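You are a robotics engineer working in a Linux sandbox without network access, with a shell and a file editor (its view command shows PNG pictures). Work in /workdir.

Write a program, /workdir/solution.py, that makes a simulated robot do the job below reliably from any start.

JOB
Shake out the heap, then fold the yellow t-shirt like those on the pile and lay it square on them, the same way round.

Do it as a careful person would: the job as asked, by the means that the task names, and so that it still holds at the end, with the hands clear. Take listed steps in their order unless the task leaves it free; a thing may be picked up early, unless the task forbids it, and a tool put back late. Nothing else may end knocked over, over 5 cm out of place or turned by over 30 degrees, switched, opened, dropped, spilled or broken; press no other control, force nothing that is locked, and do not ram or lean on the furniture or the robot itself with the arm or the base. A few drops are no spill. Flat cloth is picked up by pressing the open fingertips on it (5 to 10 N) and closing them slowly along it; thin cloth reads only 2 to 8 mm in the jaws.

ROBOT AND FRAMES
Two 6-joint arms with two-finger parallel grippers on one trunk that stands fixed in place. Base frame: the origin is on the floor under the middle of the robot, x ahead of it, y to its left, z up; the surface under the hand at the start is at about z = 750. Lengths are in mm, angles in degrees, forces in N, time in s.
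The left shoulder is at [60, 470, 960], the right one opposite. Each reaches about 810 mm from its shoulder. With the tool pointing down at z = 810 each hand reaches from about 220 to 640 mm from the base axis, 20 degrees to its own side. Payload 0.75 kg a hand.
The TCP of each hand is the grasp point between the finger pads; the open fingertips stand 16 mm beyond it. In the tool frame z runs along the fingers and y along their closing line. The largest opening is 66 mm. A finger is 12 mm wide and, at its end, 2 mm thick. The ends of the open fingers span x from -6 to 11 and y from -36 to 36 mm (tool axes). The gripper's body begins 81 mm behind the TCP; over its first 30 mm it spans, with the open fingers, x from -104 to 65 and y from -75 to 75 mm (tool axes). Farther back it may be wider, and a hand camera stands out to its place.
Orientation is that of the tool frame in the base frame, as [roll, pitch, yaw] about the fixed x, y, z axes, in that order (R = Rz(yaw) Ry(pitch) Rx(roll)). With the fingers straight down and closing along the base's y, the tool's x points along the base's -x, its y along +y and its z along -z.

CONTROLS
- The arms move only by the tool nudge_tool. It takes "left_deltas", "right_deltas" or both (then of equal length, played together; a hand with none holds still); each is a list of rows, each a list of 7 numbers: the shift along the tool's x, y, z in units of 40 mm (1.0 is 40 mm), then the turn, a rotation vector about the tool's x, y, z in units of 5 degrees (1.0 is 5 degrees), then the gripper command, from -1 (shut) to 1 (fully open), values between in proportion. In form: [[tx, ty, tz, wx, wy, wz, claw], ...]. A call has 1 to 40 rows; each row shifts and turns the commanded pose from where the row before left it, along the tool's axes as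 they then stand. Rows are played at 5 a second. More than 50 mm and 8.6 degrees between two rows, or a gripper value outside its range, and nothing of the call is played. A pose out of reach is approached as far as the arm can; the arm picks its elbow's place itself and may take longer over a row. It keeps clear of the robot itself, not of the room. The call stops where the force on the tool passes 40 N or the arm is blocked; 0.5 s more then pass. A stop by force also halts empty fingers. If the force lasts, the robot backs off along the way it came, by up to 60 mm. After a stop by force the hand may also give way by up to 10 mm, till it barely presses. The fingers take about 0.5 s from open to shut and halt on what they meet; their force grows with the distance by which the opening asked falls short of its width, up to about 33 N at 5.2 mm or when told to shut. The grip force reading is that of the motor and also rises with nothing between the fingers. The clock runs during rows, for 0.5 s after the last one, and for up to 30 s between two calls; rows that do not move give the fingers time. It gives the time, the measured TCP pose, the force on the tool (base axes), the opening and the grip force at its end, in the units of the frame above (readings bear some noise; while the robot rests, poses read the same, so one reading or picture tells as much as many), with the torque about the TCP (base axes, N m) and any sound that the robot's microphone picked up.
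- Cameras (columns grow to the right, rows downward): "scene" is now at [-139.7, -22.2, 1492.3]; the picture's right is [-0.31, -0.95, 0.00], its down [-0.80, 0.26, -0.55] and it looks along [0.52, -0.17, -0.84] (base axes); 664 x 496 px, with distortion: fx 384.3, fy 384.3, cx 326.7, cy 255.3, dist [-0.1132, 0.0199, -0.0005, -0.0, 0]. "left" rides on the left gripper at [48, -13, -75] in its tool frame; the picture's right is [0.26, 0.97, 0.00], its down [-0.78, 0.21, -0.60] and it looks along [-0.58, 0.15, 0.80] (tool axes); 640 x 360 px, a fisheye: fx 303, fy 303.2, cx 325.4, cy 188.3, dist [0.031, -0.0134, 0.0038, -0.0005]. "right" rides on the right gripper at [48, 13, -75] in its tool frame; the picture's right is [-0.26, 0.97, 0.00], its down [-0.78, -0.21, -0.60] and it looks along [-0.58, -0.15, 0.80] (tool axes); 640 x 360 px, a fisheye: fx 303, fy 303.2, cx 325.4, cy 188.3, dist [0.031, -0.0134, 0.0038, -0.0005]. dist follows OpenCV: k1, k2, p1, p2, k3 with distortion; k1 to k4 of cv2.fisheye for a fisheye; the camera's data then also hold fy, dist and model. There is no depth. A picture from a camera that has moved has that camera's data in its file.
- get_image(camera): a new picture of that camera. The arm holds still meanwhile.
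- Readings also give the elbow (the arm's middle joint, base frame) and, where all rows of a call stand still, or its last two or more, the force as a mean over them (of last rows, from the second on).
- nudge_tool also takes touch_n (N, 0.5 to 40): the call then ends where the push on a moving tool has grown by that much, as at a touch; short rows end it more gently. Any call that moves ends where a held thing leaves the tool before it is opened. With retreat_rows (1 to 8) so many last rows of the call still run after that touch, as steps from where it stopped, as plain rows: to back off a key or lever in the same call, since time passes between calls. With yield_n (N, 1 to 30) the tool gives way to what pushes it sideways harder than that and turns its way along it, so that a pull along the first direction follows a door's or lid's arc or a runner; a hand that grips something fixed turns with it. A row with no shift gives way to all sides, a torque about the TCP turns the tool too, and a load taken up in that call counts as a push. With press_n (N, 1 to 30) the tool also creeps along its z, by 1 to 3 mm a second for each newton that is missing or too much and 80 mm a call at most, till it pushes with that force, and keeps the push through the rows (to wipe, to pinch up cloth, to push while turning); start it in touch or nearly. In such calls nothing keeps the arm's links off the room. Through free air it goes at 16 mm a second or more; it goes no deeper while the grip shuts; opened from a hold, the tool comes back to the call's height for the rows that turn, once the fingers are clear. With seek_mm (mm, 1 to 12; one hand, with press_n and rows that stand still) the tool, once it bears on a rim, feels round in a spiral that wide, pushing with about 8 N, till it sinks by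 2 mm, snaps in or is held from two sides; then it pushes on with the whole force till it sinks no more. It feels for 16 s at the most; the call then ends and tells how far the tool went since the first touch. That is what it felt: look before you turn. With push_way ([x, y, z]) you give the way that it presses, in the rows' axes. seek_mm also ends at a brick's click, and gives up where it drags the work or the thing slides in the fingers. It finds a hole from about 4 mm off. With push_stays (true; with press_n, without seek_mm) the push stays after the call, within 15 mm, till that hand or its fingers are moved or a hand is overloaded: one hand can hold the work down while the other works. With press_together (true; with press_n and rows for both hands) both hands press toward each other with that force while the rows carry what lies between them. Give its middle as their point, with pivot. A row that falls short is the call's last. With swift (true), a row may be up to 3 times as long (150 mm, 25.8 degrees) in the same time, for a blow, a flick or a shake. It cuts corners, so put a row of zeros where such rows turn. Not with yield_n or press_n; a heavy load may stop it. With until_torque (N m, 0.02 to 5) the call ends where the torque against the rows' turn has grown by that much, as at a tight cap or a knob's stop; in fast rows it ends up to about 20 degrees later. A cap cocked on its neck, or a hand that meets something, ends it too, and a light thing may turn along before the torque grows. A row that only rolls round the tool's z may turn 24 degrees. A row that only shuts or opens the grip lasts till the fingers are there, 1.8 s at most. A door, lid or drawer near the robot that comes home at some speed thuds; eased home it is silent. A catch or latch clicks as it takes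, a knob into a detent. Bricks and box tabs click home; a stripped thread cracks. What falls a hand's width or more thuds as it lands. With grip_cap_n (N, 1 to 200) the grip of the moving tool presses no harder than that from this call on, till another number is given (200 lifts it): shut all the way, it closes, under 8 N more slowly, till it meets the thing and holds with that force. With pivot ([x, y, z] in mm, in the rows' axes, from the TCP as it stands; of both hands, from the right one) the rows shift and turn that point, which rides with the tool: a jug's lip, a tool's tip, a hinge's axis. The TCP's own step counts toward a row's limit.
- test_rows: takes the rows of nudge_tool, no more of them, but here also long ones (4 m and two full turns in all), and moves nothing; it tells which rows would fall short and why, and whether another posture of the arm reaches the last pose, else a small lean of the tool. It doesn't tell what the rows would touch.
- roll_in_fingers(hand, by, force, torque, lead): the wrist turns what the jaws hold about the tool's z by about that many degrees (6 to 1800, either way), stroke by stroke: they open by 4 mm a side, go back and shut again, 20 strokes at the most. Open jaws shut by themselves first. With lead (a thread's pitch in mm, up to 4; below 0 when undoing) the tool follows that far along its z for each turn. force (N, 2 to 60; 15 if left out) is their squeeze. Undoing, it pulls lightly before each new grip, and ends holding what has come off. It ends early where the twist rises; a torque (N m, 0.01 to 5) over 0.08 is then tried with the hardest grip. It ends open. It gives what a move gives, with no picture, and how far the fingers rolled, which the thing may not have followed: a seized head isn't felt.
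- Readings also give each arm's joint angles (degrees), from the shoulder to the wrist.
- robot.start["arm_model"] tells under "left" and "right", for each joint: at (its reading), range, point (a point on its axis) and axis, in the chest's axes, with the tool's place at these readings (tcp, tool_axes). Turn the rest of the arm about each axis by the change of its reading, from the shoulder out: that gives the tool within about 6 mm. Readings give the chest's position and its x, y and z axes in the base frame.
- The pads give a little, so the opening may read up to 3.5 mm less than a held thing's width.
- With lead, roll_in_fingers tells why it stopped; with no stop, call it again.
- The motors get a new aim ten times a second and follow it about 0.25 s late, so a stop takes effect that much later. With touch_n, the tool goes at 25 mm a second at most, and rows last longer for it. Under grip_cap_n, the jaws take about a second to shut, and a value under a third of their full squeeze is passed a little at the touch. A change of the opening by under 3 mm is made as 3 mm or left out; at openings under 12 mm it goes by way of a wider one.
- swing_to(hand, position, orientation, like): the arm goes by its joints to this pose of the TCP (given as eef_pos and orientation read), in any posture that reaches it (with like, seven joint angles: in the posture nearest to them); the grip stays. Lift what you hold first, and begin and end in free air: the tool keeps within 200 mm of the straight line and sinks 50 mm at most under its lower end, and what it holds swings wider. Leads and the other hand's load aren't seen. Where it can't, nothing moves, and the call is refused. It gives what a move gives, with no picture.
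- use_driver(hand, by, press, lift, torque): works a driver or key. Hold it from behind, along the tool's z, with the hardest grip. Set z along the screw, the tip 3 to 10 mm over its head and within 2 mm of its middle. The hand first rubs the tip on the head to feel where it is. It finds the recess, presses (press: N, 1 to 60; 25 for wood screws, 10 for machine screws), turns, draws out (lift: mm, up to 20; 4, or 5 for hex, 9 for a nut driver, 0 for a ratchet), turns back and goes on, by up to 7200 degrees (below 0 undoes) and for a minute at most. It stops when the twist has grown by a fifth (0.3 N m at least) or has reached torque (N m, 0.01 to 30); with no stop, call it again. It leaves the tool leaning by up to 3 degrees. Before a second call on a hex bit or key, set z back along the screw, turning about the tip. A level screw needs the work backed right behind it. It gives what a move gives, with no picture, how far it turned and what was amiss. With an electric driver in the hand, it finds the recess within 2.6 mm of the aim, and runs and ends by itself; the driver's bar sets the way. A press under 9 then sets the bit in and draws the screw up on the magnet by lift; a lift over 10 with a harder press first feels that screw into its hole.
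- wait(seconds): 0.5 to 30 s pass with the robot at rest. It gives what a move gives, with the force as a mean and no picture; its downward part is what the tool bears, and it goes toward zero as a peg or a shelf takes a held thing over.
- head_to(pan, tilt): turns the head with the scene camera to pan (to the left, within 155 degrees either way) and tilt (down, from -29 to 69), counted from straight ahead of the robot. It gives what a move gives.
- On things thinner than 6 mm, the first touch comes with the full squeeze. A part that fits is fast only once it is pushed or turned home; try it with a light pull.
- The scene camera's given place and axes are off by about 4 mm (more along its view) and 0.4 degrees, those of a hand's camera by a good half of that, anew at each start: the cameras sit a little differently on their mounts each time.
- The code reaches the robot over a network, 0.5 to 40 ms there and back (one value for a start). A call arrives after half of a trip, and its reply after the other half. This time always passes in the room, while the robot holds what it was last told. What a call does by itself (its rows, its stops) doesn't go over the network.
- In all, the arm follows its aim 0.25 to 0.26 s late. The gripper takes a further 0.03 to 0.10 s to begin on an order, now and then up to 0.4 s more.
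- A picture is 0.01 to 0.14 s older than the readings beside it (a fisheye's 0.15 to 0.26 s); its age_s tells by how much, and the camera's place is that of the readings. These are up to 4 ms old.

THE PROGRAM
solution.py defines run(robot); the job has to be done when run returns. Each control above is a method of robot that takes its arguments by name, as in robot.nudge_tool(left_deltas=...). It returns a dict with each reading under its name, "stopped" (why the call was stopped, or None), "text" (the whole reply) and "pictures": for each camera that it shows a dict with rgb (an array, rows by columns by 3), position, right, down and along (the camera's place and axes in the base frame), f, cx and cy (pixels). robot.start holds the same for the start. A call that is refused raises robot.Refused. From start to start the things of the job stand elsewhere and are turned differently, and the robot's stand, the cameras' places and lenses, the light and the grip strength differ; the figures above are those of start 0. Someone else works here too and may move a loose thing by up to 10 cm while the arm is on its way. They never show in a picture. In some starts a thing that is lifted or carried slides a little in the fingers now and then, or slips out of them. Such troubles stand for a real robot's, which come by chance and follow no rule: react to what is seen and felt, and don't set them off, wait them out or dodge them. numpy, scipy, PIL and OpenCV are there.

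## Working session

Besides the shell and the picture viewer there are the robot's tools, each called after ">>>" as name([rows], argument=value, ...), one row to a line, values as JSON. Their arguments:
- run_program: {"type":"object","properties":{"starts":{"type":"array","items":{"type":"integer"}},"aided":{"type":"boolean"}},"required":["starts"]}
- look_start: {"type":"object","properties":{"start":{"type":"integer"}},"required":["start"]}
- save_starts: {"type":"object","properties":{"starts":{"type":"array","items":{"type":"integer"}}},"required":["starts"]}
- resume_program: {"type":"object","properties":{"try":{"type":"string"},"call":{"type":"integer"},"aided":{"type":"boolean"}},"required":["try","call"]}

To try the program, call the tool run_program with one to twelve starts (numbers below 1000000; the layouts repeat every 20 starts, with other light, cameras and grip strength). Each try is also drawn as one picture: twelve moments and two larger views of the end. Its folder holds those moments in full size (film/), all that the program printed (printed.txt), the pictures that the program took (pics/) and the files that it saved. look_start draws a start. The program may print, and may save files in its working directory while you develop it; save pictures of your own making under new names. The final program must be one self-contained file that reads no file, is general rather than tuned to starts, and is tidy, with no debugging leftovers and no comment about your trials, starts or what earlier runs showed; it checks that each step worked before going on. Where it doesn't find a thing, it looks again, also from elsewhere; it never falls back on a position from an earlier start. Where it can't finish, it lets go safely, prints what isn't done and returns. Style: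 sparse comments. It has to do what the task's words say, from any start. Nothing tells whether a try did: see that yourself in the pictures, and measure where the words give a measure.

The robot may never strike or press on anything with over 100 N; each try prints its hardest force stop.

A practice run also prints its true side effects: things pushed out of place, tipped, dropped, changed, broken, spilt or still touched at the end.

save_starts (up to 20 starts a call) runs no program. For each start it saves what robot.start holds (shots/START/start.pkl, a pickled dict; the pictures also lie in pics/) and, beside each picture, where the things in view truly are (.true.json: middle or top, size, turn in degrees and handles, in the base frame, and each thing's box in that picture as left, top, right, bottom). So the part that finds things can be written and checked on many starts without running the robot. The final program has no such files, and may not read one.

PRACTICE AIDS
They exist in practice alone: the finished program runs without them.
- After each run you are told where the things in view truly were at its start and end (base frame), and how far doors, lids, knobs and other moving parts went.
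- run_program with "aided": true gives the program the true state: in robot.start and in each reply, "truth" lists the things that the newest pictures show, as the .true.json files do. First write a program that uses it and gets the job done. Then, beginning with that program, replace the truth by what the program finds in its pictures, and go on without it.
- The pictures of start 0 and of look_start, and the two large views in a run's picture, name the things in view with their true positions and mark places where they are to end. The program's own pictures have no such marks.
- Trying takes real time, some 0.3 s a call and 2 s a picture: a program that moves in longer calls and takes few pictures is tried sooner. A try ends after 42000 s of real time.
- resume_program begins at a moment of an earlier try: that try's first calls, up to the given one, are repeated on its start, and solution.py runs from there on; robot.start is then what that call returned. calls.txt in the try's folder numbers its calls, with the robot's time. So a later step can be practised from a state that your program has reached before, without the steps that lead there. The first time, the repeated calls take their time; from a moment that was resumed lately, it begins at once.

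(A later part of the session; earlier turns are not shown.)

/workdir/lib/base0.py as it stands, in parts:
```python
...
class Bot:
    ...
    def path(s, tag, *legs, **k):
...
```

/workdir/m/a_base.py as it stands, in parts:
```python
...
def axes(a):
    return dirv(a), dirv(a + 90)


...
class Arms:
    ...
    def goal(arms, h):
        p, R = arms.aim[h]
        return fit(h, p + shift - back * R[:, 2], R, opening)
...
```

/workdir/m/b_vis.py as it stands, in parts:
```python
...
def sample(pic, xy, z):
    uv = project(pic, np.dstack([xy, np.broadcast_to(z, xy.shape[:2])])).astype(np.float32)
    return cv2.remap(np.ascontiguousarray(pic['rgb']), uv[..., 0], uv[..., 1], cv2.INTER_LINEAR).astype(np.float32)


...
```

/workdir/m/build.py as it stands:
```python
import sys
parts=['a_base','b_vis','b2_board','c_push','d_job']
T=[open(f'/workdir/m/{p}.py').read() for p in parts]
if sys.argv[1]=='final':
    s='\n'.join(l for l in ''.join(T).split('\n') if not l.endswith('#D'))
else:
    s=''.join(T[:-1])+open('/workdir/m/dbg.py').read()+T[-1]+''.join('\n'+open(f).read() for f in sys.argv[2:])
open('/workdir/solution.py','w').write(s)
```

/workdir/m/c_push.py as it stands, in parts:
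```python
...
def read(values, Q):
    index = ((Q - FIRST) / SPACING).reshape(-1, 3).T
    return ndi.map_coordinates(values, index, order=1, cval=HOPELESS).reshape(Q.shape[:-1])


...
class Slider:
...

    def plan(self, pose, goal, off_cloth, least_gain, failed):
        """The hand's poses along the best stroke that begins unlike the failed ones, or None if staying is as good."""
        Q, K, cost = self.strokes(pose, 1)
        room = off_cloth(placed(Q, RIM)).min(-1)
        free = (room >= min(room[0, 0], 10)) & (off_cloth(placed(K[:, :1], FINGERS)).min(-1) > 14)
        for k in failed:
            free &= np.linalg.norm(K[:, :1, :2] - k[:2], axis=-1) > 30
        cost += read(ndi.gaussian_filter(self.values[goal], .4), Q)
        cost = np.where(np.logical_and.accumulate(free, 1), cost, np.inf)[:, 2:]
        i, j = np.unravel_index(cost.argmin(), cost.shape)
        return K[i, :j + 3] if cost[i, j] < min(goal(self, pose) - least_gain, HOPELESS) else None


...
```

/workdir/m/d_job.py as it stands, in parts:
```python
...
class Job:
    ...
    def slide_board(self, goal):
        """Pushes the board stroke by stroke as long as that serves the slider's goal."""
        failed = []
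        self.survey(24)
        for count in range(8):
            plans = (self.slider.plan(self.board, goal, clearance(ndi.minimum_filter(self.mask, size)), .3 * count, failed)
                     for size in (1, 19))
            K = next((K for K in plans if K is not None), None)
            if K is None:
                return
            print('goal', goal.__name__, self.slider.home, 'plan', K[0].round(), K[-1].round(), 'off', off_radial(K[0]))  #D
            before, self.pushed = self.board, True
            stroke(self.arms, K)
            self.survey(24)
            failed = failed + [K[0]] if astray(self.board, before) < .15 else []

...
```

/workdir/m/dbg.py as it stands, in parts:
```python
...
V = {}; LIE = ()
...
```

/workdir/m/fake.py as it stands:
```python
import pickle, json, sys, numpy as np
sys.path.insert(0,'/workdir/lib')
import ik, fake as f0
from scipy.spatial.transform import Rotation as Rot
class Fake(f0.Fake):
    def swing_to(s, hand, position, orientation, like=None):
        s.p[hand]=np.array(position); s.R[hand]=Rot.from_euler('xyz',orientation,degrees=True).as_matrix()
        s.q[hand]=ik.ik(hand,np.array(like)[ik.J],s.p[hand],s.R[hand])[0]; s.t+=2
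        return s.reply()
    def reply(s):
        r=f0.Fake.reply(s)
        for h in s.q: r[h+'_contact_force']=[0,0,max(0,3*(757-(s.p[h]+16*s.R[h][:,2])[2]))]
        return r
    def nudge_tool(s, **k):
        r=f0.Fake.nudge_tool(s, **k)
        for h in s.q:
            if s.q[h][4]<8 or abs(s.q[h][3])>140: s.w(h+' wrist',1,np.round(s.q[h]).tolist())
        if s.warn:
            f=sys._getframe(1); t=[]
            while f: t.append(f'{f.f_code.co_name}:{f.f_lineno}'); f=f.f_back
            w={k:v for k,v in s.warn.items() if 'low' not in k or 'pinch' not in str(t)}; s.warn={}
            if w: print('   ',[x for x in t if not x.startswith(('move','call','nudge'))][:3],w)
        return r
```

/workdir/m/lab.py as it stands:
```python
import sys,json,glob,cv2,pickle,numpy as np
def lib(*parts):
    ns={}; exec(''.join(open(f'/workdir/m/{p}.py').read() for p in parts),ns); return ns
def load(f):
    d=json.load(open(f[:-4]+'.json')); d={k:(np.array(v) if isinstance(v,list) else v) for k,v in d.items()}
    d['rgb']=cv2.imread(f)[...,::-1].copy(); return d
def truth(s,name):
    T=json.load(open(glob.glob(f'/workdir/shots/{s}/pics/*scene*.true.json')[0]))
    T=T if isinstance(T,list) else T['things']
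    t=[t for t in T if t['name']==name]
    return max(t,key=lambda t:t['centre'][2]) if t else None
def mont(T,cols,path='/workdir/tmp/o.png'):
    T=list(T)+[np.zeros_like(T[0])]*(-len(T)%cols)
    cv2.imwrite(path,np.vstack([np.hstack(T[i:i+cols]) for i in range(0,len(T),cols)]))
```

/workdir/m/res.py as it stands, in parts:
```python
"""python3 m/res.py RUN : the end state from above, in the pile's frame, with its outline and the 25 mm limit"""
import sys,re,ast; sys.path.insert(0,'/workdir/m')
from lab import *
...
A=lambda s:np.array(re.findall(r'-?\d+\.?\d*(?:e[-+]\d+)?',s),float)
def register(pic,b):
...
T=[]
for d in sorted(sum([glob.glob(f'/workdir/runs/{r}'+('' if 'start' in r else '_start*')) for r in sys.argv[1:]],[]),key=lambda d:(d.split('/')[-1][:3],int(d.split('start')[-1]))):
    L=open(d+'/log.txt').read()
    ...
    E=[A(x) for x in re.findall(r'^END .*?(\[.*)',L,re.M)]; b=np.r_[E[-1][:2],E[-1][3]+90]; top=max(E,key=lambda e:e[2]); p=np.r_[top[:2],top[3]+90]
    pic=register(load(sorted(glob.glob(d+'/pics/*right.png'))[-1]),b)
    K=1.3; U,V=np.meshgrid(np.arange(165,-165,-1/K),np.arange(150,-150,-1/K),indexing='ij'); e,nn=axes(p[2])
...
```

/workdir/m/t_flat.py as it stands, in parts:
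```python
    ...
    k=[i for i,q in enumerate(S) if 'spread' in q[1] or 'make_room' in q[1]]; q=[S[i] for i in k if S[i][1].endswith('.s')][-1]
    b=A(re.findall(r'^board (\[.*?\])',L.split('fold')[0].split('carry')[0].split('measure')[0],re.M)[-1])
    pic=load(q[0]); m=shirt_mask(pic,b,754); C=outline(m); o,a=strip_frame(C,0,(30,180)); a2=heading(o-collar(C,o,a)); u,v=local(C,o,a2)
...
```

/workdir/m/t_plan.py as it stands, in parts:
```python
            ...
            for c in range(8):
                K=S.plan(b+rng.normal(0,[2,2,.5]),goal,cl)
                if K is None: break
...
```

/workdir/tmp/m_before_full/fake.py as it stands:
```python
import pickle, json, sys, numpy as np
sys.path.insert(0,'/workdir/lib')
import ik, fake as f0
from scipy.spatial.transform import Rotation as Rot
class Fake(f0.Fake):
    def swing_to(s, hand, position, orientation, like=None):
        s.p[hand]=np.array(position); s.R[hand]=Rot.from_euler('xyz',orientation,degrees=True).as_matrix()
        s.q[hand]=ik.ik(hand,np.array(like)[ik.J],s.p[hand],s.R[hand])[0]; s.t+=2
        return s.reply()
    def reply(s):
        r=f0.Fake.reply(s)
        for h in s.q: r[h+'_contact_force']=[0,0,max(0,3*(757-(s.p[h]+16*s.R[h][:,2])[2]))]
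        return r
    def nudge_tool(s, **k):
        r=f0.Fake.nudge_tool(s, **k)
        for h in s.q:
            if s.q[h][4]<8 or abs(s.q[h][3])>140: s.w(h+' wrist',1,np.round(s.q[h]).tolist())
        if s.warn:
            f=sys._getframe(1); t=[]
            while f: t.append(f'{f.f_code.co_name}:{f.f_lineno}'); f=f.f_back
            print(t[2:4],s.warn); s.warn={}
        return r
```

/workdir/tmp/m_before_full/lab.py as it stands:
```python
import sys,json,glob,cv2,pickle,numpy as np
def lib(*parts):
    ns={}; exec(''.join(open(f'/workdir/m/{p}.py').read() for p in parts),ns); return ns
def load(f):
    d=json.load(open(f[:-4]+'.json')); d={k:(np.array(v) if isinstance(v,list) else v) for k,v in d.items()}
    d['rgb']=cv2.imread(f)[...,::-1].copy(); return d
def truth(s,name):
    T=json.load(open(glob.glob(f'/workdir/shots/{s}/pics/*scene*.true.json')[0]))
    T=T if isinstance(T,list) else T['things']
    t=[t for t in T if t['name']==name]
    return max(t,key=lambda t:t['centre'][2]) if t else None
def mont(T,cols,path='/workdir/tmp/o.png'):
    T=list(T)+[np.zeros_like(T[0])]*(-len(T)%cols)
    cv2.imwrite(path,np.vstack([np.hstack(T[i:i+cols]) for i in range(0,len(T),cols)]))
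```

```bash
cd /workdir; sed -i 's/K=S.plan(b+rng.normal(0,\[2,2,.5\]),goal,cl)/K=S.plan(b+rng.normal(0,[2,2,.5]),goal,cl,.3*c,[])/' m/t_plan.py; python3 m/build.py dev; (python3 m/dry.py 2 6 | grep -v platform) & python3 m/t_plan.py 40 "X=1" 2>&1 | cut -c1-200; wait
```

```text
   stroke 0 [ 427. -331.  -31.] -> [ 377. -412.] -5 left 944
    ['fold_half:1115', 'g:31', 'twice:947'] {'hands': (-41, 2)}
   stroke 4 [ 377. -412.   -5.] -> [ 353. -265.] 9 left 769
   stroke 4 [ 353. -265.    9.] -> [ 380. -341.] 24 left 808
   stroke 4 [ 380. -341.   24.] -> [ 400. -442.] -5 left 982
   stroke 4 [ 400. -442.   -5.] -> [ 412. -351.] -10 left 924
2 time 235 cpu 9 ['Not done: the shirt does not lie square on the pile', 'run', 'check_pile']
   stroke 0 [ 497. -311.  -27.] -> [ 461. -428.] -1 left 991
    ['fold_half:1115', 'g:31', 'twice:947'] {'hands': (-38, 2)}
    ['fold_half:1116', 'g:31', 'twice:947'] {'hands': (-38, 1)}
   stroke 4 [ 461. -428.   -1.] -> [ 413. -278.] 35 left 762
   stroke 4 [ 413. -278.   35.] -> [ 454. -451.] -10 left 1032
   stroke 4 [ 454. -451.  -10.] -> [ 479. -308.] -8 left 924
6 time 227 cpu 9 ['Not done: the shirt does not lie square on the pile', 'run', 'check_pile']
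0 (400, -417, -9) dt 5.6 V 2.3 strokes 2.0 max 2 stretch 759 max 778 bad 0.00 astray 0.24 max 0.66 room 78
1 (457, -375, 25) dt 6.9 V 2.2 strokes 2.0 max 3 stretch 765 max 787 bad 0.00 astray 0.26 max 0.47 room 52
2 (427, -331, -31) dt 5.0 V 9.5 strokes 7.0 max 14 stretch 769 max 824 bad 0.17 astray 0.69 max 0.98 room 8
3 (419, -434, 29) dt 4.8 V 2.6 strokes 2.2 max 5 stretch 769 max 790 bad 0.00 astray 0.29 max 0.53 room 106
4 (455, -352, 25) dt 4.1 V 2.3 strokes 2.2 max 3 stretch 765 max 787 bad 0.00 astray 0.22 max 0.40 room 28
5 (435, -306, -3) dt 2.8 V 4.3 strokes 3.2 max 5 stretch 772 max 791 bad 0.00 astray 0.44 max 0.69 room 28
6 (497, -311, -27) dt 3.3 V 11.8 strokes 7.6 max 15 stretch 787 max 853 bad 0.12 astray 0.69 max 0.83 room 2
7 (371, -382, 16) dt 3.9 V 2.6 strokes 2.2 max 3 stretch 771 max 790 bad 0.00 astray 0.25 max 0.55 room 66
8 (467, -337, -3) dt 4.2 V 4.1 strokes 3.3 max 5 stretch 773 max 787 bad 0.00 astray 0.47 max 0.78 room 10
9 (382, -352, -4) dt 5.4 V 2.4 strokes 2.1 max 4 stretch 763 max 783 bad 0.00 astray 0.23 max 0.52 room 24
11 (423, -391, 10) dt 3.5 V 2.2 strokes 2.0 max 3 stretch 758 max 774 bad 0.00 astray 0.22 max 0.36 room 84
12 (418, -234, 27) dt 3.5 V 3.5 strokes 3.3 max 5 stretch 774 max 791 bad 0.00 astray 0.27 max 0.58 room 12
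13 (470, -339, 23) dt 3.1 V 2.7 strokes 2.3 max 4 stretch 772 max 785 bad 0.00 astray 0.22 max 0.47 room 18
14 (382, -438, 10) dt 3.8 V 2.4 strokes 2.1 max 3 stretch 761 max 778 bad 0.00 astray 0.25 max 0.51 room 122
15 (484, -300, 30) dt 2.9 V 4.3 strokes 2.7 max 9 stretch 787 max 802 bad 0.00 astray 0.39 max 0.62 room 8
16 (493, -348, -14) dt 2.8 V 7.1 strokes 5.2 max 9 stretch 786 max 808 bad 0.07 astray 0.54 max 0.78 room 8
17 (407, -327, 3) dt 2.7 V 2.7 strokes 2.2 max 5 stretch 773 max 791 bad 0.00 astray 0.21 max 0.61 room 10
18 (503, -329, -17) dt 3.1 V 8.7 strokes 6.0 max 9 stretch 785 max 810 bad 0.07 astray 0.59 max 0.80 room 13
19 (401, -466, -1) dt 2.9 V 2.4 strokes 2.1 max 3 stretch 755 max 784 bad 0.00 astray 0.29 max 0.60 room 144
```

```bash
cd /workdir; nproc; sed -i 's/goal,cl,.3\*c,\[\])/goal,cl,n["G"](c),[])/' m/t_plan.py; for g in "0" ".1*c" ".4*max(0,c-3)" ; do (python3 m/t_plan.py 100 "G=lambda c:$g" 2 6 16 18 2>&1 | cut -c1-130 > tmp/g_"${g:0:2}".txt; echo "$g"; cat tmp/g_"${g:0:2}".txt) & done; wait
```

```text
2
0
2 (427, -331, -31) dt 5.5 V 9.5 strokes 7.6 max 16 stretch 772 max 884 bad 0.11 astray 0.66 max 1.04 room 6 [off 134 p0 -> [395, -
6 (497, -311, -27) dt 4.4 V 11.8 strokes 8.2 max 16 stretch 783 max 885 bad 0.04 astray 0.65 max 0.87 room 0 [off 153 p14 -> [486,
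16 (493, -348, -14) dt 7.8 V 7.1 strokes 4.8 max 12 stretch 784 max 807 bad 0.02 astray 0.49 max 1.44 room 4 [off 139 p14 -> [489,
18 (503, -329, -17) dt 4.2 V 8.7 strokes 5.8 max 13 stretch 785 max 812 bad 0.03 astray 0.56 max 0.76 room 8 [off 141 p14 -> [491,
.4*max(0,c-3)
2 (427, -331, -31) dt 5.6 V 9.5 strokes 7.3 max 16 stretch 775 max 900 bad 0.15 astray 0.71 max 1.59 room 0 [off 134 p0 -> [395, -
6 (497, -311, -27) dt 5.3 V 11.8 strokes 7.9 max 15 stretch 784 max 835 bad 0.04 astray 0.66 max 1.14 room 0 [off 152 p14 -> [474,
16 (493, -348, -14) dt 7.2 V 7.1 strokes 4.6 max 9 stretch 784 max 807 bad 0.01 astray 0.48 max 0.73 room 10 [off 138 p14 -> [489,
18 (503, -329, -17) dt 4.0 V 8.7 strokes 5.8 max 12 stretch 786 max 812 bad 0.04 astray 0.55 max 0.82 room 8 [off 142 p14 -> [499,
.1*c
2 (427, -331, -31) dt 5.5 V 9.5 strokes 7.8 max 14 stretch 768 max 900 bad 0.15 astray 0.78 max 4.24 room 0 [off 133 p0 -> [386, -
6 (497, -311, -27) dt 4.3 V 11.8 strokes 7.9 max 15 stretch 781 max 819 bad 0.12 astray 0.81 max 4.49 room 2 [off 154 p14 -> [476,
16 (493, -348, -14) dt 6.8 V 7.1 strokes 4.9 max 12 stretch 786 max 807 bad 0.03 astray 0.50 max 1.44 room 10 [off 138 p14 -> [484
18 (503, -329, -17) dt 5.1 V 8.7 strokes 6.0 max 13 stretch 786 max 856 bad 0.10 astray 0.58 max 0.80 room 4 [off 142 p14 -> [484,
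```

```bash
cd /workdir; python3 - <<'E'
def sub(f,a,b):
    s=open(f).read(); assert s.count(a)==1,(f,a); open(f,'w').write(s.replace(a,b))
sub('m/c_push.py',"off_cloth, least_gain, failed)","off_cloth, failed)")
sub('m/c_push.py',"goal(self, pose) - least_gain","goal(self, pose)")
sub('m/d_job.py',"for count in range(8):","for _ in range(8):")
sub('m/d_job.py',", .3 * count, failed)",", failed)")
sub('m/t_plan.py','n["G"](c),','')
E
python3 m/build.py dev; python3 m/dry.py 3 | grep -v platform
```

```text
    ['fold_half:1116', 'g:31', 'twice:947'] {'hands': (-40, 1)}
   stroke 4 [ 419. -434.   29.] -> [ 359. -251.] 13 left 749
   stroke 4 [ 359. -251.   13.] -> [ 413. -433.] 27 left 902
3 time 206 cpu 5 ['Not done: the shirt does not lie square on the pile', 'run', 'check_pile']
```

>>> run_program(starts=[200,201,202,203,204,205,206,207,208,209,210,211], aided=false)

```text
start 200: the program ran to its end; ended at 172 s after 142 calls; force stops 0; side effects: none; picture: runs/039_start200/film.png
truly, at the start (base frame, mm): t-shirt middle [338.0, -33.0, 780.0], its own corners (two of the hem, then the upper outer ends) [[312.0, -38.0, 762.0], [333.0, -50.0, 751.0], [383.0, -129.0, 751.0], [327.0, 71.0, 766.0]], the middle of its top edge [391.0, -21.0, 752.0], 22% lying open; folded t-shirt middle [400.0, -419.0, 793.0], turned -99.0 degrees; folded t-shirt middle [401.0, -425.0, 772.0], turned -100.0 degrees; shirt board middle [400.0, -417.0, 756.0], turned -100.0 degrees
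truly, at the end (base frame, mm): t-shirt middle [392.0, -406.0, 822.0], its own corners (two of the hem, then the upper outer ends) [[441.0, -362.0, 807.0], [410.0, -487.0, 805.0], [426.0, -441.0, 805.0], [456.0, -373.0, 822.0]], the middle of its top edge [525.0, -442.0, 799.0], 27% lying open; folded t-shirt middle [409.0, -420.0, 793.0], turned -101.0 degrees; folded t-shirt middle [409.0, -424.0, 772.0], turned -102.0 degrees; shirt board middle [408.0, -418.0, 756.0], turned -101.0 degrees

start 201: the program ran to its end; ended at 175 s after 137 calls; force stops 0; side effects: none; picture: runs/039_start201/film.png
truly, at the start (base frame, mm): t-shirt middle [488.0, -6.0, 780.0], its own corners (two of the hem, then the upper outer ends) [[462.0, -9.0, 762.0], [482.0, -23.0, 751.0], [527.0, -105.0, 751.0], [484.0, 98.0, 766.0]], the middle of its top edge [542.0, 2.0, 752.0], 22% lying open; folded t-shirt middle [458.0, -376.0, 793.0], turned -65.0 degrees; folded t-shirt middle [459.0, -378.0, 772.0], turned -66.0 degrees; shirt board middle [457.0, -375.0, 756.0], turned -65.0 degrees
truly, at the end (base frame, mm): t-shirt middle [443.0, -386.0, 823.0], its own corners (two of the hem, then the upper outer ends) [[449.0, -317.0, 811.0], [514.0, -408.0, 808.0], [514.0, -385.0, 805.0], [450.0, -337.0, 814.0]], the middle of its top edge [567.0, -336.0, 805.0], 25% lying open; folded t-shirt middle [462.0, -377.0, 793.0], turned -62.0 degrees; folded t-shirt middle [462.0, -380.0, 772.0], turned -64.0 degrees; shirt board middle [461.0, -376.0, 756.0], turned -63.0 degrees

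start 202: the program ran to its end; ended at 256 s after 188 calls; force stops 0; side effects: none; picture: runs/039_start202/film.png
truly, at the start (base frame, mm): t-shirt middle [489.0, 43.0, 780.0], its own corners (two of the hem, then the upper outer ends) [[464.0, 37.0, 762.0], [485.0, 25.0, 751.0], [540.0, -50.0, 751.0], [473.0, 146.0, 766.0]], the middle of its top edge [542.0, 57.0, 752.0], 22% lying open; folded t-shirt middle [426.0, -332.0, 793.0], turned -120.0 degrees; folded t-shirt middle [426.0, -327.0, 772.0], turned -121.0 degrees; shirt board middle [427.0, -331.0, 756.0], turned -121.0 degrees
truly, at the end (base frame, mm): t-shirt middle [387.0, -333.0, 818.0], its own corners (two of the hem, then the upper outer ends) [[460.0, -295.0, 809.0], [434.0, -420.0, 809.0], [415.0, -362.0, 809.0], [410.0, -266.0, 821.0]], the middle of its top edge [517.0, -366.0, 802.0], 30% lying open; folded t-shirt middle [402.0, -339.0, 793.0], turned -99.0 degrees; folded t-shirt middle [403.0, -345.0, 772.0], turned -100.0 degrees; shirt board middle [402.0, -336.0, 756.0], turned -100.0 degrees

start 203: the program ran to its end; ended at 160 s after 134 calls; force stops 0; side effects: none; picture: runs/039_start203/film.png
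truly, at the start (base frame, mm): t-shirt middle [410.0, -9.0, 780.0], its own corners (two of the hem, then the upper outer ends) [[392.0, -28.0, 762.0], [416.0, -27.0, 751.0], [502.0, -63.0, 751.0], [343.0, 70.0, 766.0]], the middle of its top edge [448.0, 30.0, 752.0], 21% lying open; folded t-shirt middle [419.0, -435.0, 793.0], turned -60.0 degrees; folded t-shirt middle [419.0, -437.0, 772.0], turned -62.0 degrees; shirt board middle [418.0, -434.0, 756.0], turned -61.0 degrees
truly, at the end (base frame, mm): t-shirt middle [407.0, -446.0, 820.0], its own corners (two of the hem, then the upper outer ends) [[441.0, -341.0, 810.0], [495.0, -491.0, 819.0], [473.0, -467.0, 812.0], [385.0, -378.0, 816.0]], the middle of its top edge [528.0, -401.0, 802.0], 28% lying open; folded t-shirt middle [419.0, -443.0, 793.0], turned -63.0 degrees; folded t-shirt middle [419.0, -445.0, 772.0], turned -65.0 degrees; shirt board middle [417.0, -442.0, 756.0], turned -64.0 degrees

start 204: the program ran to its end; ended at 167 s after 135 calls; force stops 0; side effects: none; picture: runs/039_start204/film.png
truly, at the start (base frame, mm): t-shirt middle [422.0, 59.0, 780.0], its own corners (two of the hem, then the upper outer ends) [[399.0, 47.0, 762.0], [423.0, 40.0, 751.0], [493.0, -21.0, 751.0], [383.0, 155.0, 766.0]], the middle of its top edge [471.0, 85.0, 752.0], 22% lying open; folded t-shirt middle [456.0, -353.0, 793.0], turned -64.0 degrees; folded t-shirt middle [456.0, -356.0, 772.0], turned -65.0 degrees; shirt board middle [455.0, -352.0, 756.0], turned -65.0 degrees
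truly, at the end (base frame, mm): t-shirt middle [432.0, -352.0, 823.0], its own corners (two of the hem, then the upper outer ends) [[430.0, -309.0, 805.0], [520.0, -371.0, 816.0], [498.0, -366.0, 814.0], [431.0, -275.0, 809.0]], the middle of its top edge [568.0, -309.0, 799.0], 26% lying open; folded t-shirt middle [452.0, -346.0, 793.0], turned -65.0 degrees; folded t-shirt middle [453.0, -348.0, 772.0], turned -66.0 degrees; shirt board middle [451.0, -345.0, 756.0], turned -65.0 degrees

start 205: the program ran to its end; ended at 184 s after 141 calls; force stops 0; side effects: none; picture: runs/039_start205/film.png
truly, at the start (base frame, mm): t-shirt middle [483.0, 81.0, 780.0], its own corners (two of the hem, then the upper outer ends) [[458.0, 71.0, 762.0], [481.0, 63.0, 751.0], [546.0, -4.0, 751.0], [452.0, 180.0, 766.0]], the middle of its top edge [533.0, 103.0, 752.0], 22% lying open; folded t-shirt middle [436.0, -307.0, 793.0], turned -93.0 degrees; folded t-shirt middle [437.0, -309.0, 772.0], turned -94.0 degrees; shirt board middle [435.0, -306.0, 756.0], turned -93.0 degrees
truly, at the end (base frame, mm): t-shirt middle [415.0, -292.0, 819.0], its own corners (two of the hem, then the upper outer ends) [[463.0, -231.0, 805.0], [498.0, -370.0, 809.0], [463.0, -338.0, 826.0], [420.0, -184.0, 810.0]], the middle of its top edge [544.0, -285.0, 804.0], 29% lying open; folded t-shirt middle [429.0, -296.0, 793.0], turned -87.0 degrees; folded t-shirt middle [433.0, -293.0, 772.0], turned -88.0 degrees; shirt board middle [428.0, -294.0, 756.0], turned -87.0 degrees

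start 206: the program ran to its end; ended at 217 s after 166 calls; force stops 0; side effects: none; picture: runs/039_start206/film.png
truly, at the start (base frame, mm): t-shirt middle [400.0, 83.0, 780.0], its own corners (two of the hem, then the upper outer ends) [[378.0, 69.0, 762.0], [402.0, 65.0, 751.0], [479.0, 12.0, 751.0], [351.0, 175.0, 766.0]], the middle of its top edge [445.0, 114.0, 752.0], 22% lying open; folded t-shirt middle [496.0, -312.0, 793.0], turned -116.0 degrees; folded t-shirt middle [496.0, -307.0, 772.0], turned -117.0 degrees; shirt board middle [497.0, -311.0, 756.0], turned -117.0 degrees
truly, at the end (base frame, mm): t-shirt middle [465.0, -290.0, 823.0], its own corners (two of the hem, then the upper outer ends) [[521.0, -227.0, 806.0], [505.0, -351.0, 807.0], [502.0, -319.0, 808.0], [485.0, -247.0, 834.0]], the middle of its top edge [583.0, -316.0, 813.0], 26% lying open; folded t-shirt middle [491.0, -298.0, 793.0], turned -100.0 degrees; folded t-shirt middle [492.0, -302.0, 772.0], turned -102.0 degrees; shirt board middle [491.0, -296.0, 756.0], turned -101.0 degrees

start 207: the program ran to its end; ended at 167 s after 134 calls; force stops 0; side effects: none; picture: runs/039_start207/film.png
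truly, at the start (base frame, mm): t-shirt middle [362.0, -95.0, 780.0], its own corners (two of the hem, then the upper outer ends) [[336.0, -97.0, 762.0], [355.0, -112.0, 751.0], [397.0, -195.0, 751.0], [362.0, 9.0, 766.0]], the middle of its top edge [417.0, -89.0, 752.0], 22% lying open; folded t-shirt middle [371.0, -383.0, 793.0], turned -73.0 degrees; folded t-shirt middle [373.0, -379.0, 772.0], turned -74.0 degrees; shirt board middle [371.0, -382.0, 756.0], turned -74.0 degrees
truly, at the end (base frame, mm): t-shirt middle [377.0, -390.0, 822.0], its own corners (two of the hem, then the upper outer ends) [[416.0, -330.0, 808.0], [438.0, -443.0, 806.0], [415.0, -410.0, 805.0], [424.0, -314.0, 828.0]], the middle of its top edge [501.0, -376.0, 796.0], 27% lying open; folded t-shirt middle [380.0, -394.0, 793.0], turned -69.0 degrees; folded t-shirt middle [381.0, -393.0, 772.0], turned -70.0 degrees; shirt board middle [379.0, -393.0, 756.0], turned -70.0 degrees

start 208: the program ran to its end; ended at 237 s after 187 calls; force stops 0; side effects: none; picture: runs/039_start208/film.png
truly, at the start (base frame, mm): t-shirt middle [401.0, -93.0, 780.0], its own corners (two of the hem, then the upper outer ends) [[374.0, -93.0, 762.0], [392.0, -110.0, 751.0], [423.0, -196.0, 751.0], [413.0, 10.0, 766.0]], the middle of its top edge [455.0, -95.0, 752.0], 22% lying open; folded t-shirt middle [468.0, -339.0, 793.0], turned -93.0 degrees; folded t-shirt middle [469.0, -340.0, 772.0], turned -94.0 degrees; shirt board middle [467.0, -337.0, 756.0], turned -93.0 degrees
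truly, at the end (base frame, mm): t-shirt middle [423.0, -337.0, 820.0], its own corners (two of the hem, then the upper outer ends) [[438.0, -295.0, 805.0], [482.0, -368.0, 808.0], [468.0, -329.0, 804.0], [441.0, -238.0, 825.0]], the middle of its top edge [540.0, -321.0, 805.0], 27% lying open; folded t-shirt middle [471.0, -334.0, 793.0], turned -86.0 degrees; folded t-shirt middle [474.0, -330.0, 772.0], turned -87.0 degrees; shirt board middle [470.0, -333.0, 756.0], turned -86.0 degrees

start 209: the program ran to its end; ended at 163 s after 131 calls; force stops 0; side effects: none; picture: runs/039_start209/film.png
truly, at the start (base frame, mm): t-shirt middle [445.0, -23.0, 780.0], its own corners (two of the hem, then the upper outer ends) [[419.0, -27.0, 762.0], [439.0, -40.0, 751.0], [488.0, -120.0, 751.0], [436.0, 81.0, 766.0]], the middle of its top edge [499.0, -12.0, 752.0], 22% lying open; folded t-shirt middle [382.0, -353.0, 793.0], turned -94.0 degrees; folded t-shirt middle [384.0, -356.0, 772.0], turned -95.0 degrees; shirt board middle [382.0, -352.0, 756.0], turned -94.0 degrees
truly, at the end (base frame, mm): t-shirt middle [371.0, -337.0, 822.0], its own corners (two of the hem, then the upper outer ends) [[407.0, -299.0, 805.0], [423.0, -423.0, 807.0], [411.0, -382.0, 809.0], [432.0, -264.0, 834.0]], the middle of its top edge [496.0, -395.0, 801.0], 27% lying open; folded t-shirt middle [384.0, -344.0, 793.0], turned -98.0 degrees; folded t-shirt middle [385.0, -350.0, 772.0], turned -99.0 degrees; shirt board middle [384.0, -343.0, 756.0], turned -99.0 degrees

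start 210: the program ran to its end; ended at 269 s after 254 calls; force stops 0; side effects: none; picture: runs/039_start210/film.png
truly, at the start (base frame, mm): t-shirt middle [458.0, 145.0, 780.0], its own corners (two of the hem, then the upper outer ends) [[438.0, 127.0, 762.0], [462.0, 127.0, 751.0], [546.0, 85.0, 751.0], [395.0, 228.0, 766.0]], the middle of its top edge [498.0, 182.0, 752.0], 22% lying open; folded t-shirt middle [625.0, -95.0, 793.0], turned -11.0 degrees; folded t-shirt middle [626.0, -97.0, 772.0], turned -12.0 degrees
truly, at the end (base frame, mm): t-shirt middle [404.0, 35.0, 760.0], its own corners (two of the hem, then the upper outer ends) [[484.0, 281.0, 755.0], [325.0, 158.0, 756.0], [294.0, -131.0, 766.0], [450.0, 14.0, 751.0]], the middle of its top edge [451.0, -117.0, 752.0], 66% lying open; napkin middle [378.0, 699.0, 768.0], its own corners [[379.0, 749.0, 751.0], [469.0, 721.0, 751.0], [330.0, 755.0, 751.0], [288.0, 740.0, 751.0]], 22% lying open

start 211: the program ran to its end; ended at 165 s after 133 calls; force stops 0; side effects: none; picture: runs/039_start211/film.png
truly, at the start (base frame, mm): t-shirt middle [330.0, 48.0, 780.0], its own corners (two of the hem, then the upper outer ends) [[306.0, 37.0, 762.0], [329.0, 30.0, 751.0], [395.0, -36.0, 751.0], [296.0, 146.0, 766.0]], the middle of its top edge [380.0, 71.0, 752.0], 22% lying open; folded t-shirt middle [424.0, -392.0, 793.0], turned -80.0 degrees; folded t-shirt middle [427.0, -385.0, 772.0], turned -81.0 degrees; shirt board middle [423.0, -391.0, 756.0], turned -80.0 degrees
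truly, at the end (base frame, mm): t-shirt middle [408.0, -387.0, 820.0], its own corners (two of the hem, then the upper outer ends) [[450.0, -328.0, 808.0], [480.0, -480.0, 806.0], [469.0, -419.0, 809.0], [433.0, -348.0, 825.0]], the middle of its top edge [538.0, -356.0, 804.0], 29% lying open; folded t-shirt middle [428.0, -393.0, 793.0], turned -83.0 degrees; folded t-shirt middle [431.0, -387.0, 772.0], turned -84.0 degrees; shirt board middle [427.0, -391.0, 756.0], turned -83.0 degrees
```

```bash
cd /workdir; for s in 200 201 202 203 204 205 206 207 208 209 210 211; do echo "== $s"; grep -E "^(Not done|Trying|choice|flat|fold |tuck|size|neat|   RETRY|SHORT)" runs/039_start$s/log.txt | cut -c1-170; done
```

```text
== 200
choice ends ['ends', 'alone']
flat 92.4 295.8 -279.9 [538.   34.1] 0.1
choice hem ['hem', 'ends', 'alone']
flat 137.3 306.5 -431.5 [653.8   0.8] -1.9
fold right 153.0 218 310.9 121
fold left 144.9 177.8 223.5 108.0
neat 237.9 [[73, 80, 86, 87, 87, 87, 87, 85, 84, 83], [80, 84, 87, 89, 89, 89, 89, 88, 86, 84]]
size [176. 240.] print 1318
== 201
choice ends ['ends', 'alone']
flat 97.5 309.7 -316.5 [531.2  40.5] -13.1
choice hem ['hem', 'ends', 'alone']
flat 141.1 313.7 -434.9 [645.6  10.8] 1.8
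fold right 155.7 218 317.3 121
fold left 141.8 177.9 230.1 108.0
neat 232.7 [[89, 91, 94, 94, 94, 94, 94, 95, 93, 93], [83, 87, 90, 90, 90, 90, 91, 93, 93, 91]]
SHORT left 6 [ 312.5 -268.7  827.2]
SHORT left 9 [ 289.4 -284.6  838. ]
SHORT left 6 [ 287.8 -285.7  850. ]
SHORT left 21 [ 250.7 -311.2  850. ]
size [193.4 246.4] print 1656
== 202
choice ends ['ends', 'alone']
flat 97.0 303.7 -299.9 [532.6  34.1] -5.5
choice hem ['hem', 'ends', 'alone']
flat 138.1 307.4 -437.4 [649.   16.4] 1.2
fold right 152.6 215.3 309.9 121
fold left 151.6 175.3 238.0 112.0
neat 235.0 [[91, 91, 92, 91, 91, 92, 93, 95, 96, 97], [92, 96, 99, 99, 99, 99, 99, 98, 98, 97]]
size [198. 232.] print 1431
== 203
choice ends ['ends', 'alone']
flat 92.9 304.9 -285.9 [536.3  13.5] 0.4
choice hem ['hem', 'ends', 'alone']
flat 139.4 306.5 -430.7 [647.5  19.8] 2.0
fold right 153.3 218 313.2 121
fold left 145.4 201.6 236.8 109.6
neat 229.5 [[97, 100, 101, 101, 101, 101, 99, 97, 96, 92], [83, 89, 91, 92, 94, 94, 94, 94, 94, 94]]
size [195.5 220. ] print 1822
== 204
choice ends ['ends', 'alone']
flat 93.7 303.4 -290.7 [533.9  35.8] -8.1
choice hem ['hem', 'ends', 'alone']
flat 137.5 305.0 -434.2 [642.5  -4.5] -1.9
fold right 153.8 218 310.4 121
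fold left 144.3 172.8 235.0 108.0
neat 232.8 [[94, 99, 101, 102, 101, 99, 97, 95, 92, 91], [82, 84, 84, 85, 86, 88, 89, 90, 91, 91]]
size [174. 238.] print 0
Not done: the shirt does not lie square on the pile
== 205
choice ends ['ends', 'alone']
flat 96.5 307.3 -311.3 [549.5  28.8] -8.8
choice hem ['hem', 'ends', 'alone']
flat 141.5 315.3 -436.9 [657.8  10.8] 1.5
fold right 156.6 214 319.8 121
fold left 154.9 175.1 240.0 116.0
neat 239.4 [[91, 94, 96, 98, 99, 99, 99, 99, 99, 98], [86, 88, 90, 92, 93, 95, 96, 97, 98, 98]]
size [204. 236.] print 1782
== 206
choice ends ['ends', 'alone']
flat 97.7 308.8 -320.7 [540.7  21.3] -11.7
choice hem ['hem', 'ends', 'alone']
flat 141.4 312.9 -436.9 [649.4  11.3] 2.1
fold right 154.7 212 314.2 121
fold left 154.0 181.4 237.8 111.7
neat 237.5 [[94, 96, 97, 97, 96, 96, 96, 96, 97, 97], [87, 88, 92, 93, 94, 95, 95, 97, 97, 97]]
size [192.1 228.4] print 2206
== 207
choice ends ['ends', 'alone']
flat 94.7 296.9 -298.9 [547.   17.5] -5.1
choice hem ['hem', 'ends', 'alone']
flat 132.6 308.6 -430.7 [653.   21.5] 2.4
fold right 152.4 204.3 309.5 121
fold left 150.8 181.0 225.0 108.0
neat 238.8 [[75, 80, 88, 89, 87, 88, 90, 90, 91, 91], [98, 105, 106, 104, 102, 101, 98, 97, 94, 92]]
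size [191.2 233.9] print 1562
== 208
choice ends ['ends', 'alone']
flat 93.8 284.4 -284.4 [530.6  21.4] 0.6
choice hem ['hem', 'ends', 'alone']
flat 137.4 309.4 -428.0 [643.6 -13.7] -1.9
fold right 153.6 218 312.1 121
fold left 154.8 177.4 244.5 124.9
tuck right 116.3 -350
tuck right 112.7 -350
tuck right 112.3 -350
neat 236.5 [[101, 100, 100, 99, 109, 110, 104, 94, 94, 92], [94, 94, 95, 96, 97, 97, 97, 97, 95, 93]]
SHORT left 3 [ 546.1 -167.3 1063.8]
size [201.6 241.6] print 1758
== 209
choice ends ['ends', 'alone']
flat 94.6 305.1 -317.0 [533.8  30.1] -12.5
choice hem ['hem', 'ends', 'alone']
flat 136.4 308.3 -429.3 [646.8   4. ] -2.8
fold right 154.8 218 310.6 121
fold left 145.8 168.1 230.2 108.0
neat 236.0 [[94, 102, 103, 102, 102, 101, 101, 102, 95, 91], [81, 82, 86, 89, 90, 91, 91, 90, 92, 91]]
size [204. 228.] print 1261
== 210
choice alone ['alone']
choice ends ['ends', 'alone']
choice third ['third', 'ends', 'alone']
flat 92.0 319.1 -394.8 [466.5 277.3] 72.4
choice ends ['ends', 'alone']
choice third ['third', 'ends', 'alone']
Trying again: the fingers found nothing to press on
choice alone ['ends', 'alone']
choice ends ['ends', 'alone']
choice third ['third', 'ends', 'alone']
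choice ends ['ends', 'alone']
Trying again: the fingers found nothing to press on
choice alone ['ends', 'alone']
Trying again: the fingers found nothing to press on
choice ends ['ends', 'alone']
Trying again: the fingers found nothing to press on
choice alone ['ends', 'alone']
Trying again: the fingers found nothing to press on
choice ends ['ends', 'alone']
Trying again: the fingers found nothing to press on
choice alone ['ends', 'alone']
Trying again: the fingers found nothing to press on
Not done: the shirt would not lie flat
Not done: the shirt is not on the pile
== 211
choice ends ['ends', 'alone']
flat 97.5 305.2 -315.5 [540.6  22.8] -10.7
choice hem ['hem', 'ends', 'alone']
flat 140.8 318.0 -440.2 [652.8  -0.8] -1.5
fold right 157.1 218 319.6 121
fold left 145.8 180.8 232.4 108.0
neat 237.3 [[79, 85, 88, 89, 90, 90, 90, 90, 91, 91], [90, 92, 93, 94, 93, 93, 93, 93, 92, 91]]
size [212.3 232.1] print 1395
```

```bash
cd /workdir; cat > m/res2.py <<'E'
"""python3 m/res2.py RUN : the end state of unaided runs from above, in the board's frame, with the pile's outline and the 25 mm limit"""
import sys,re; sys.path.insert(0,'/workdir/m')
src=open('/workdir/m/res.py').read().split('T=[]\n')[0]; exec(src)
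T=[]
for d in sorted(sum([glob.glob(f'/workdir/runs/{r}'+('' if 'start' in r else '_start*')) for r in sys.argv[1:]],[]),key=lambda d:(d.split('/')[-1][:3],int(d.split('start')[-1]))):
    L=open(d+'/log.txt').read()
    if '\nsize ' not in L: continue
    b=A(re.findall(r'^board (\[.*?\])',L,re.M)[-1]); p=b
    pic=register(load(sorted(glob.glob(d+'/pics/*right.png'))[-1]),b)
    K=1.3; U,V=np.meshgrid(np.arange(165,-165,-1/K),np.arange(150,-150,-1/K),indexing='ij'); e,nn=axes(p[2])
    im=sample(pic,p[:2]+U[...,None]*e+V[...,None]*nn,822+(-U/115*8).clip(-8,8))[...,::-1].clip(0,255).astype(np.uint8).copy()
    px=lambda u,v:(int((150-v)*K),int((165-u)*K))
    for m,c in((0,(255,0,0)),(25,(0,0,255)),(-25,(0,0,255))): cv2.rectangle(im,px(114.5+m,94.5+m),px(-114.5-m,-94.5-m),c,1)
    cv2.putText(im,d.split('/')[-1],(5,15),0,.45,(255,0,0),1); T.append(im)
mont(T,4)
E
python3 m/res2.py 039
```

```text
(no output)
```

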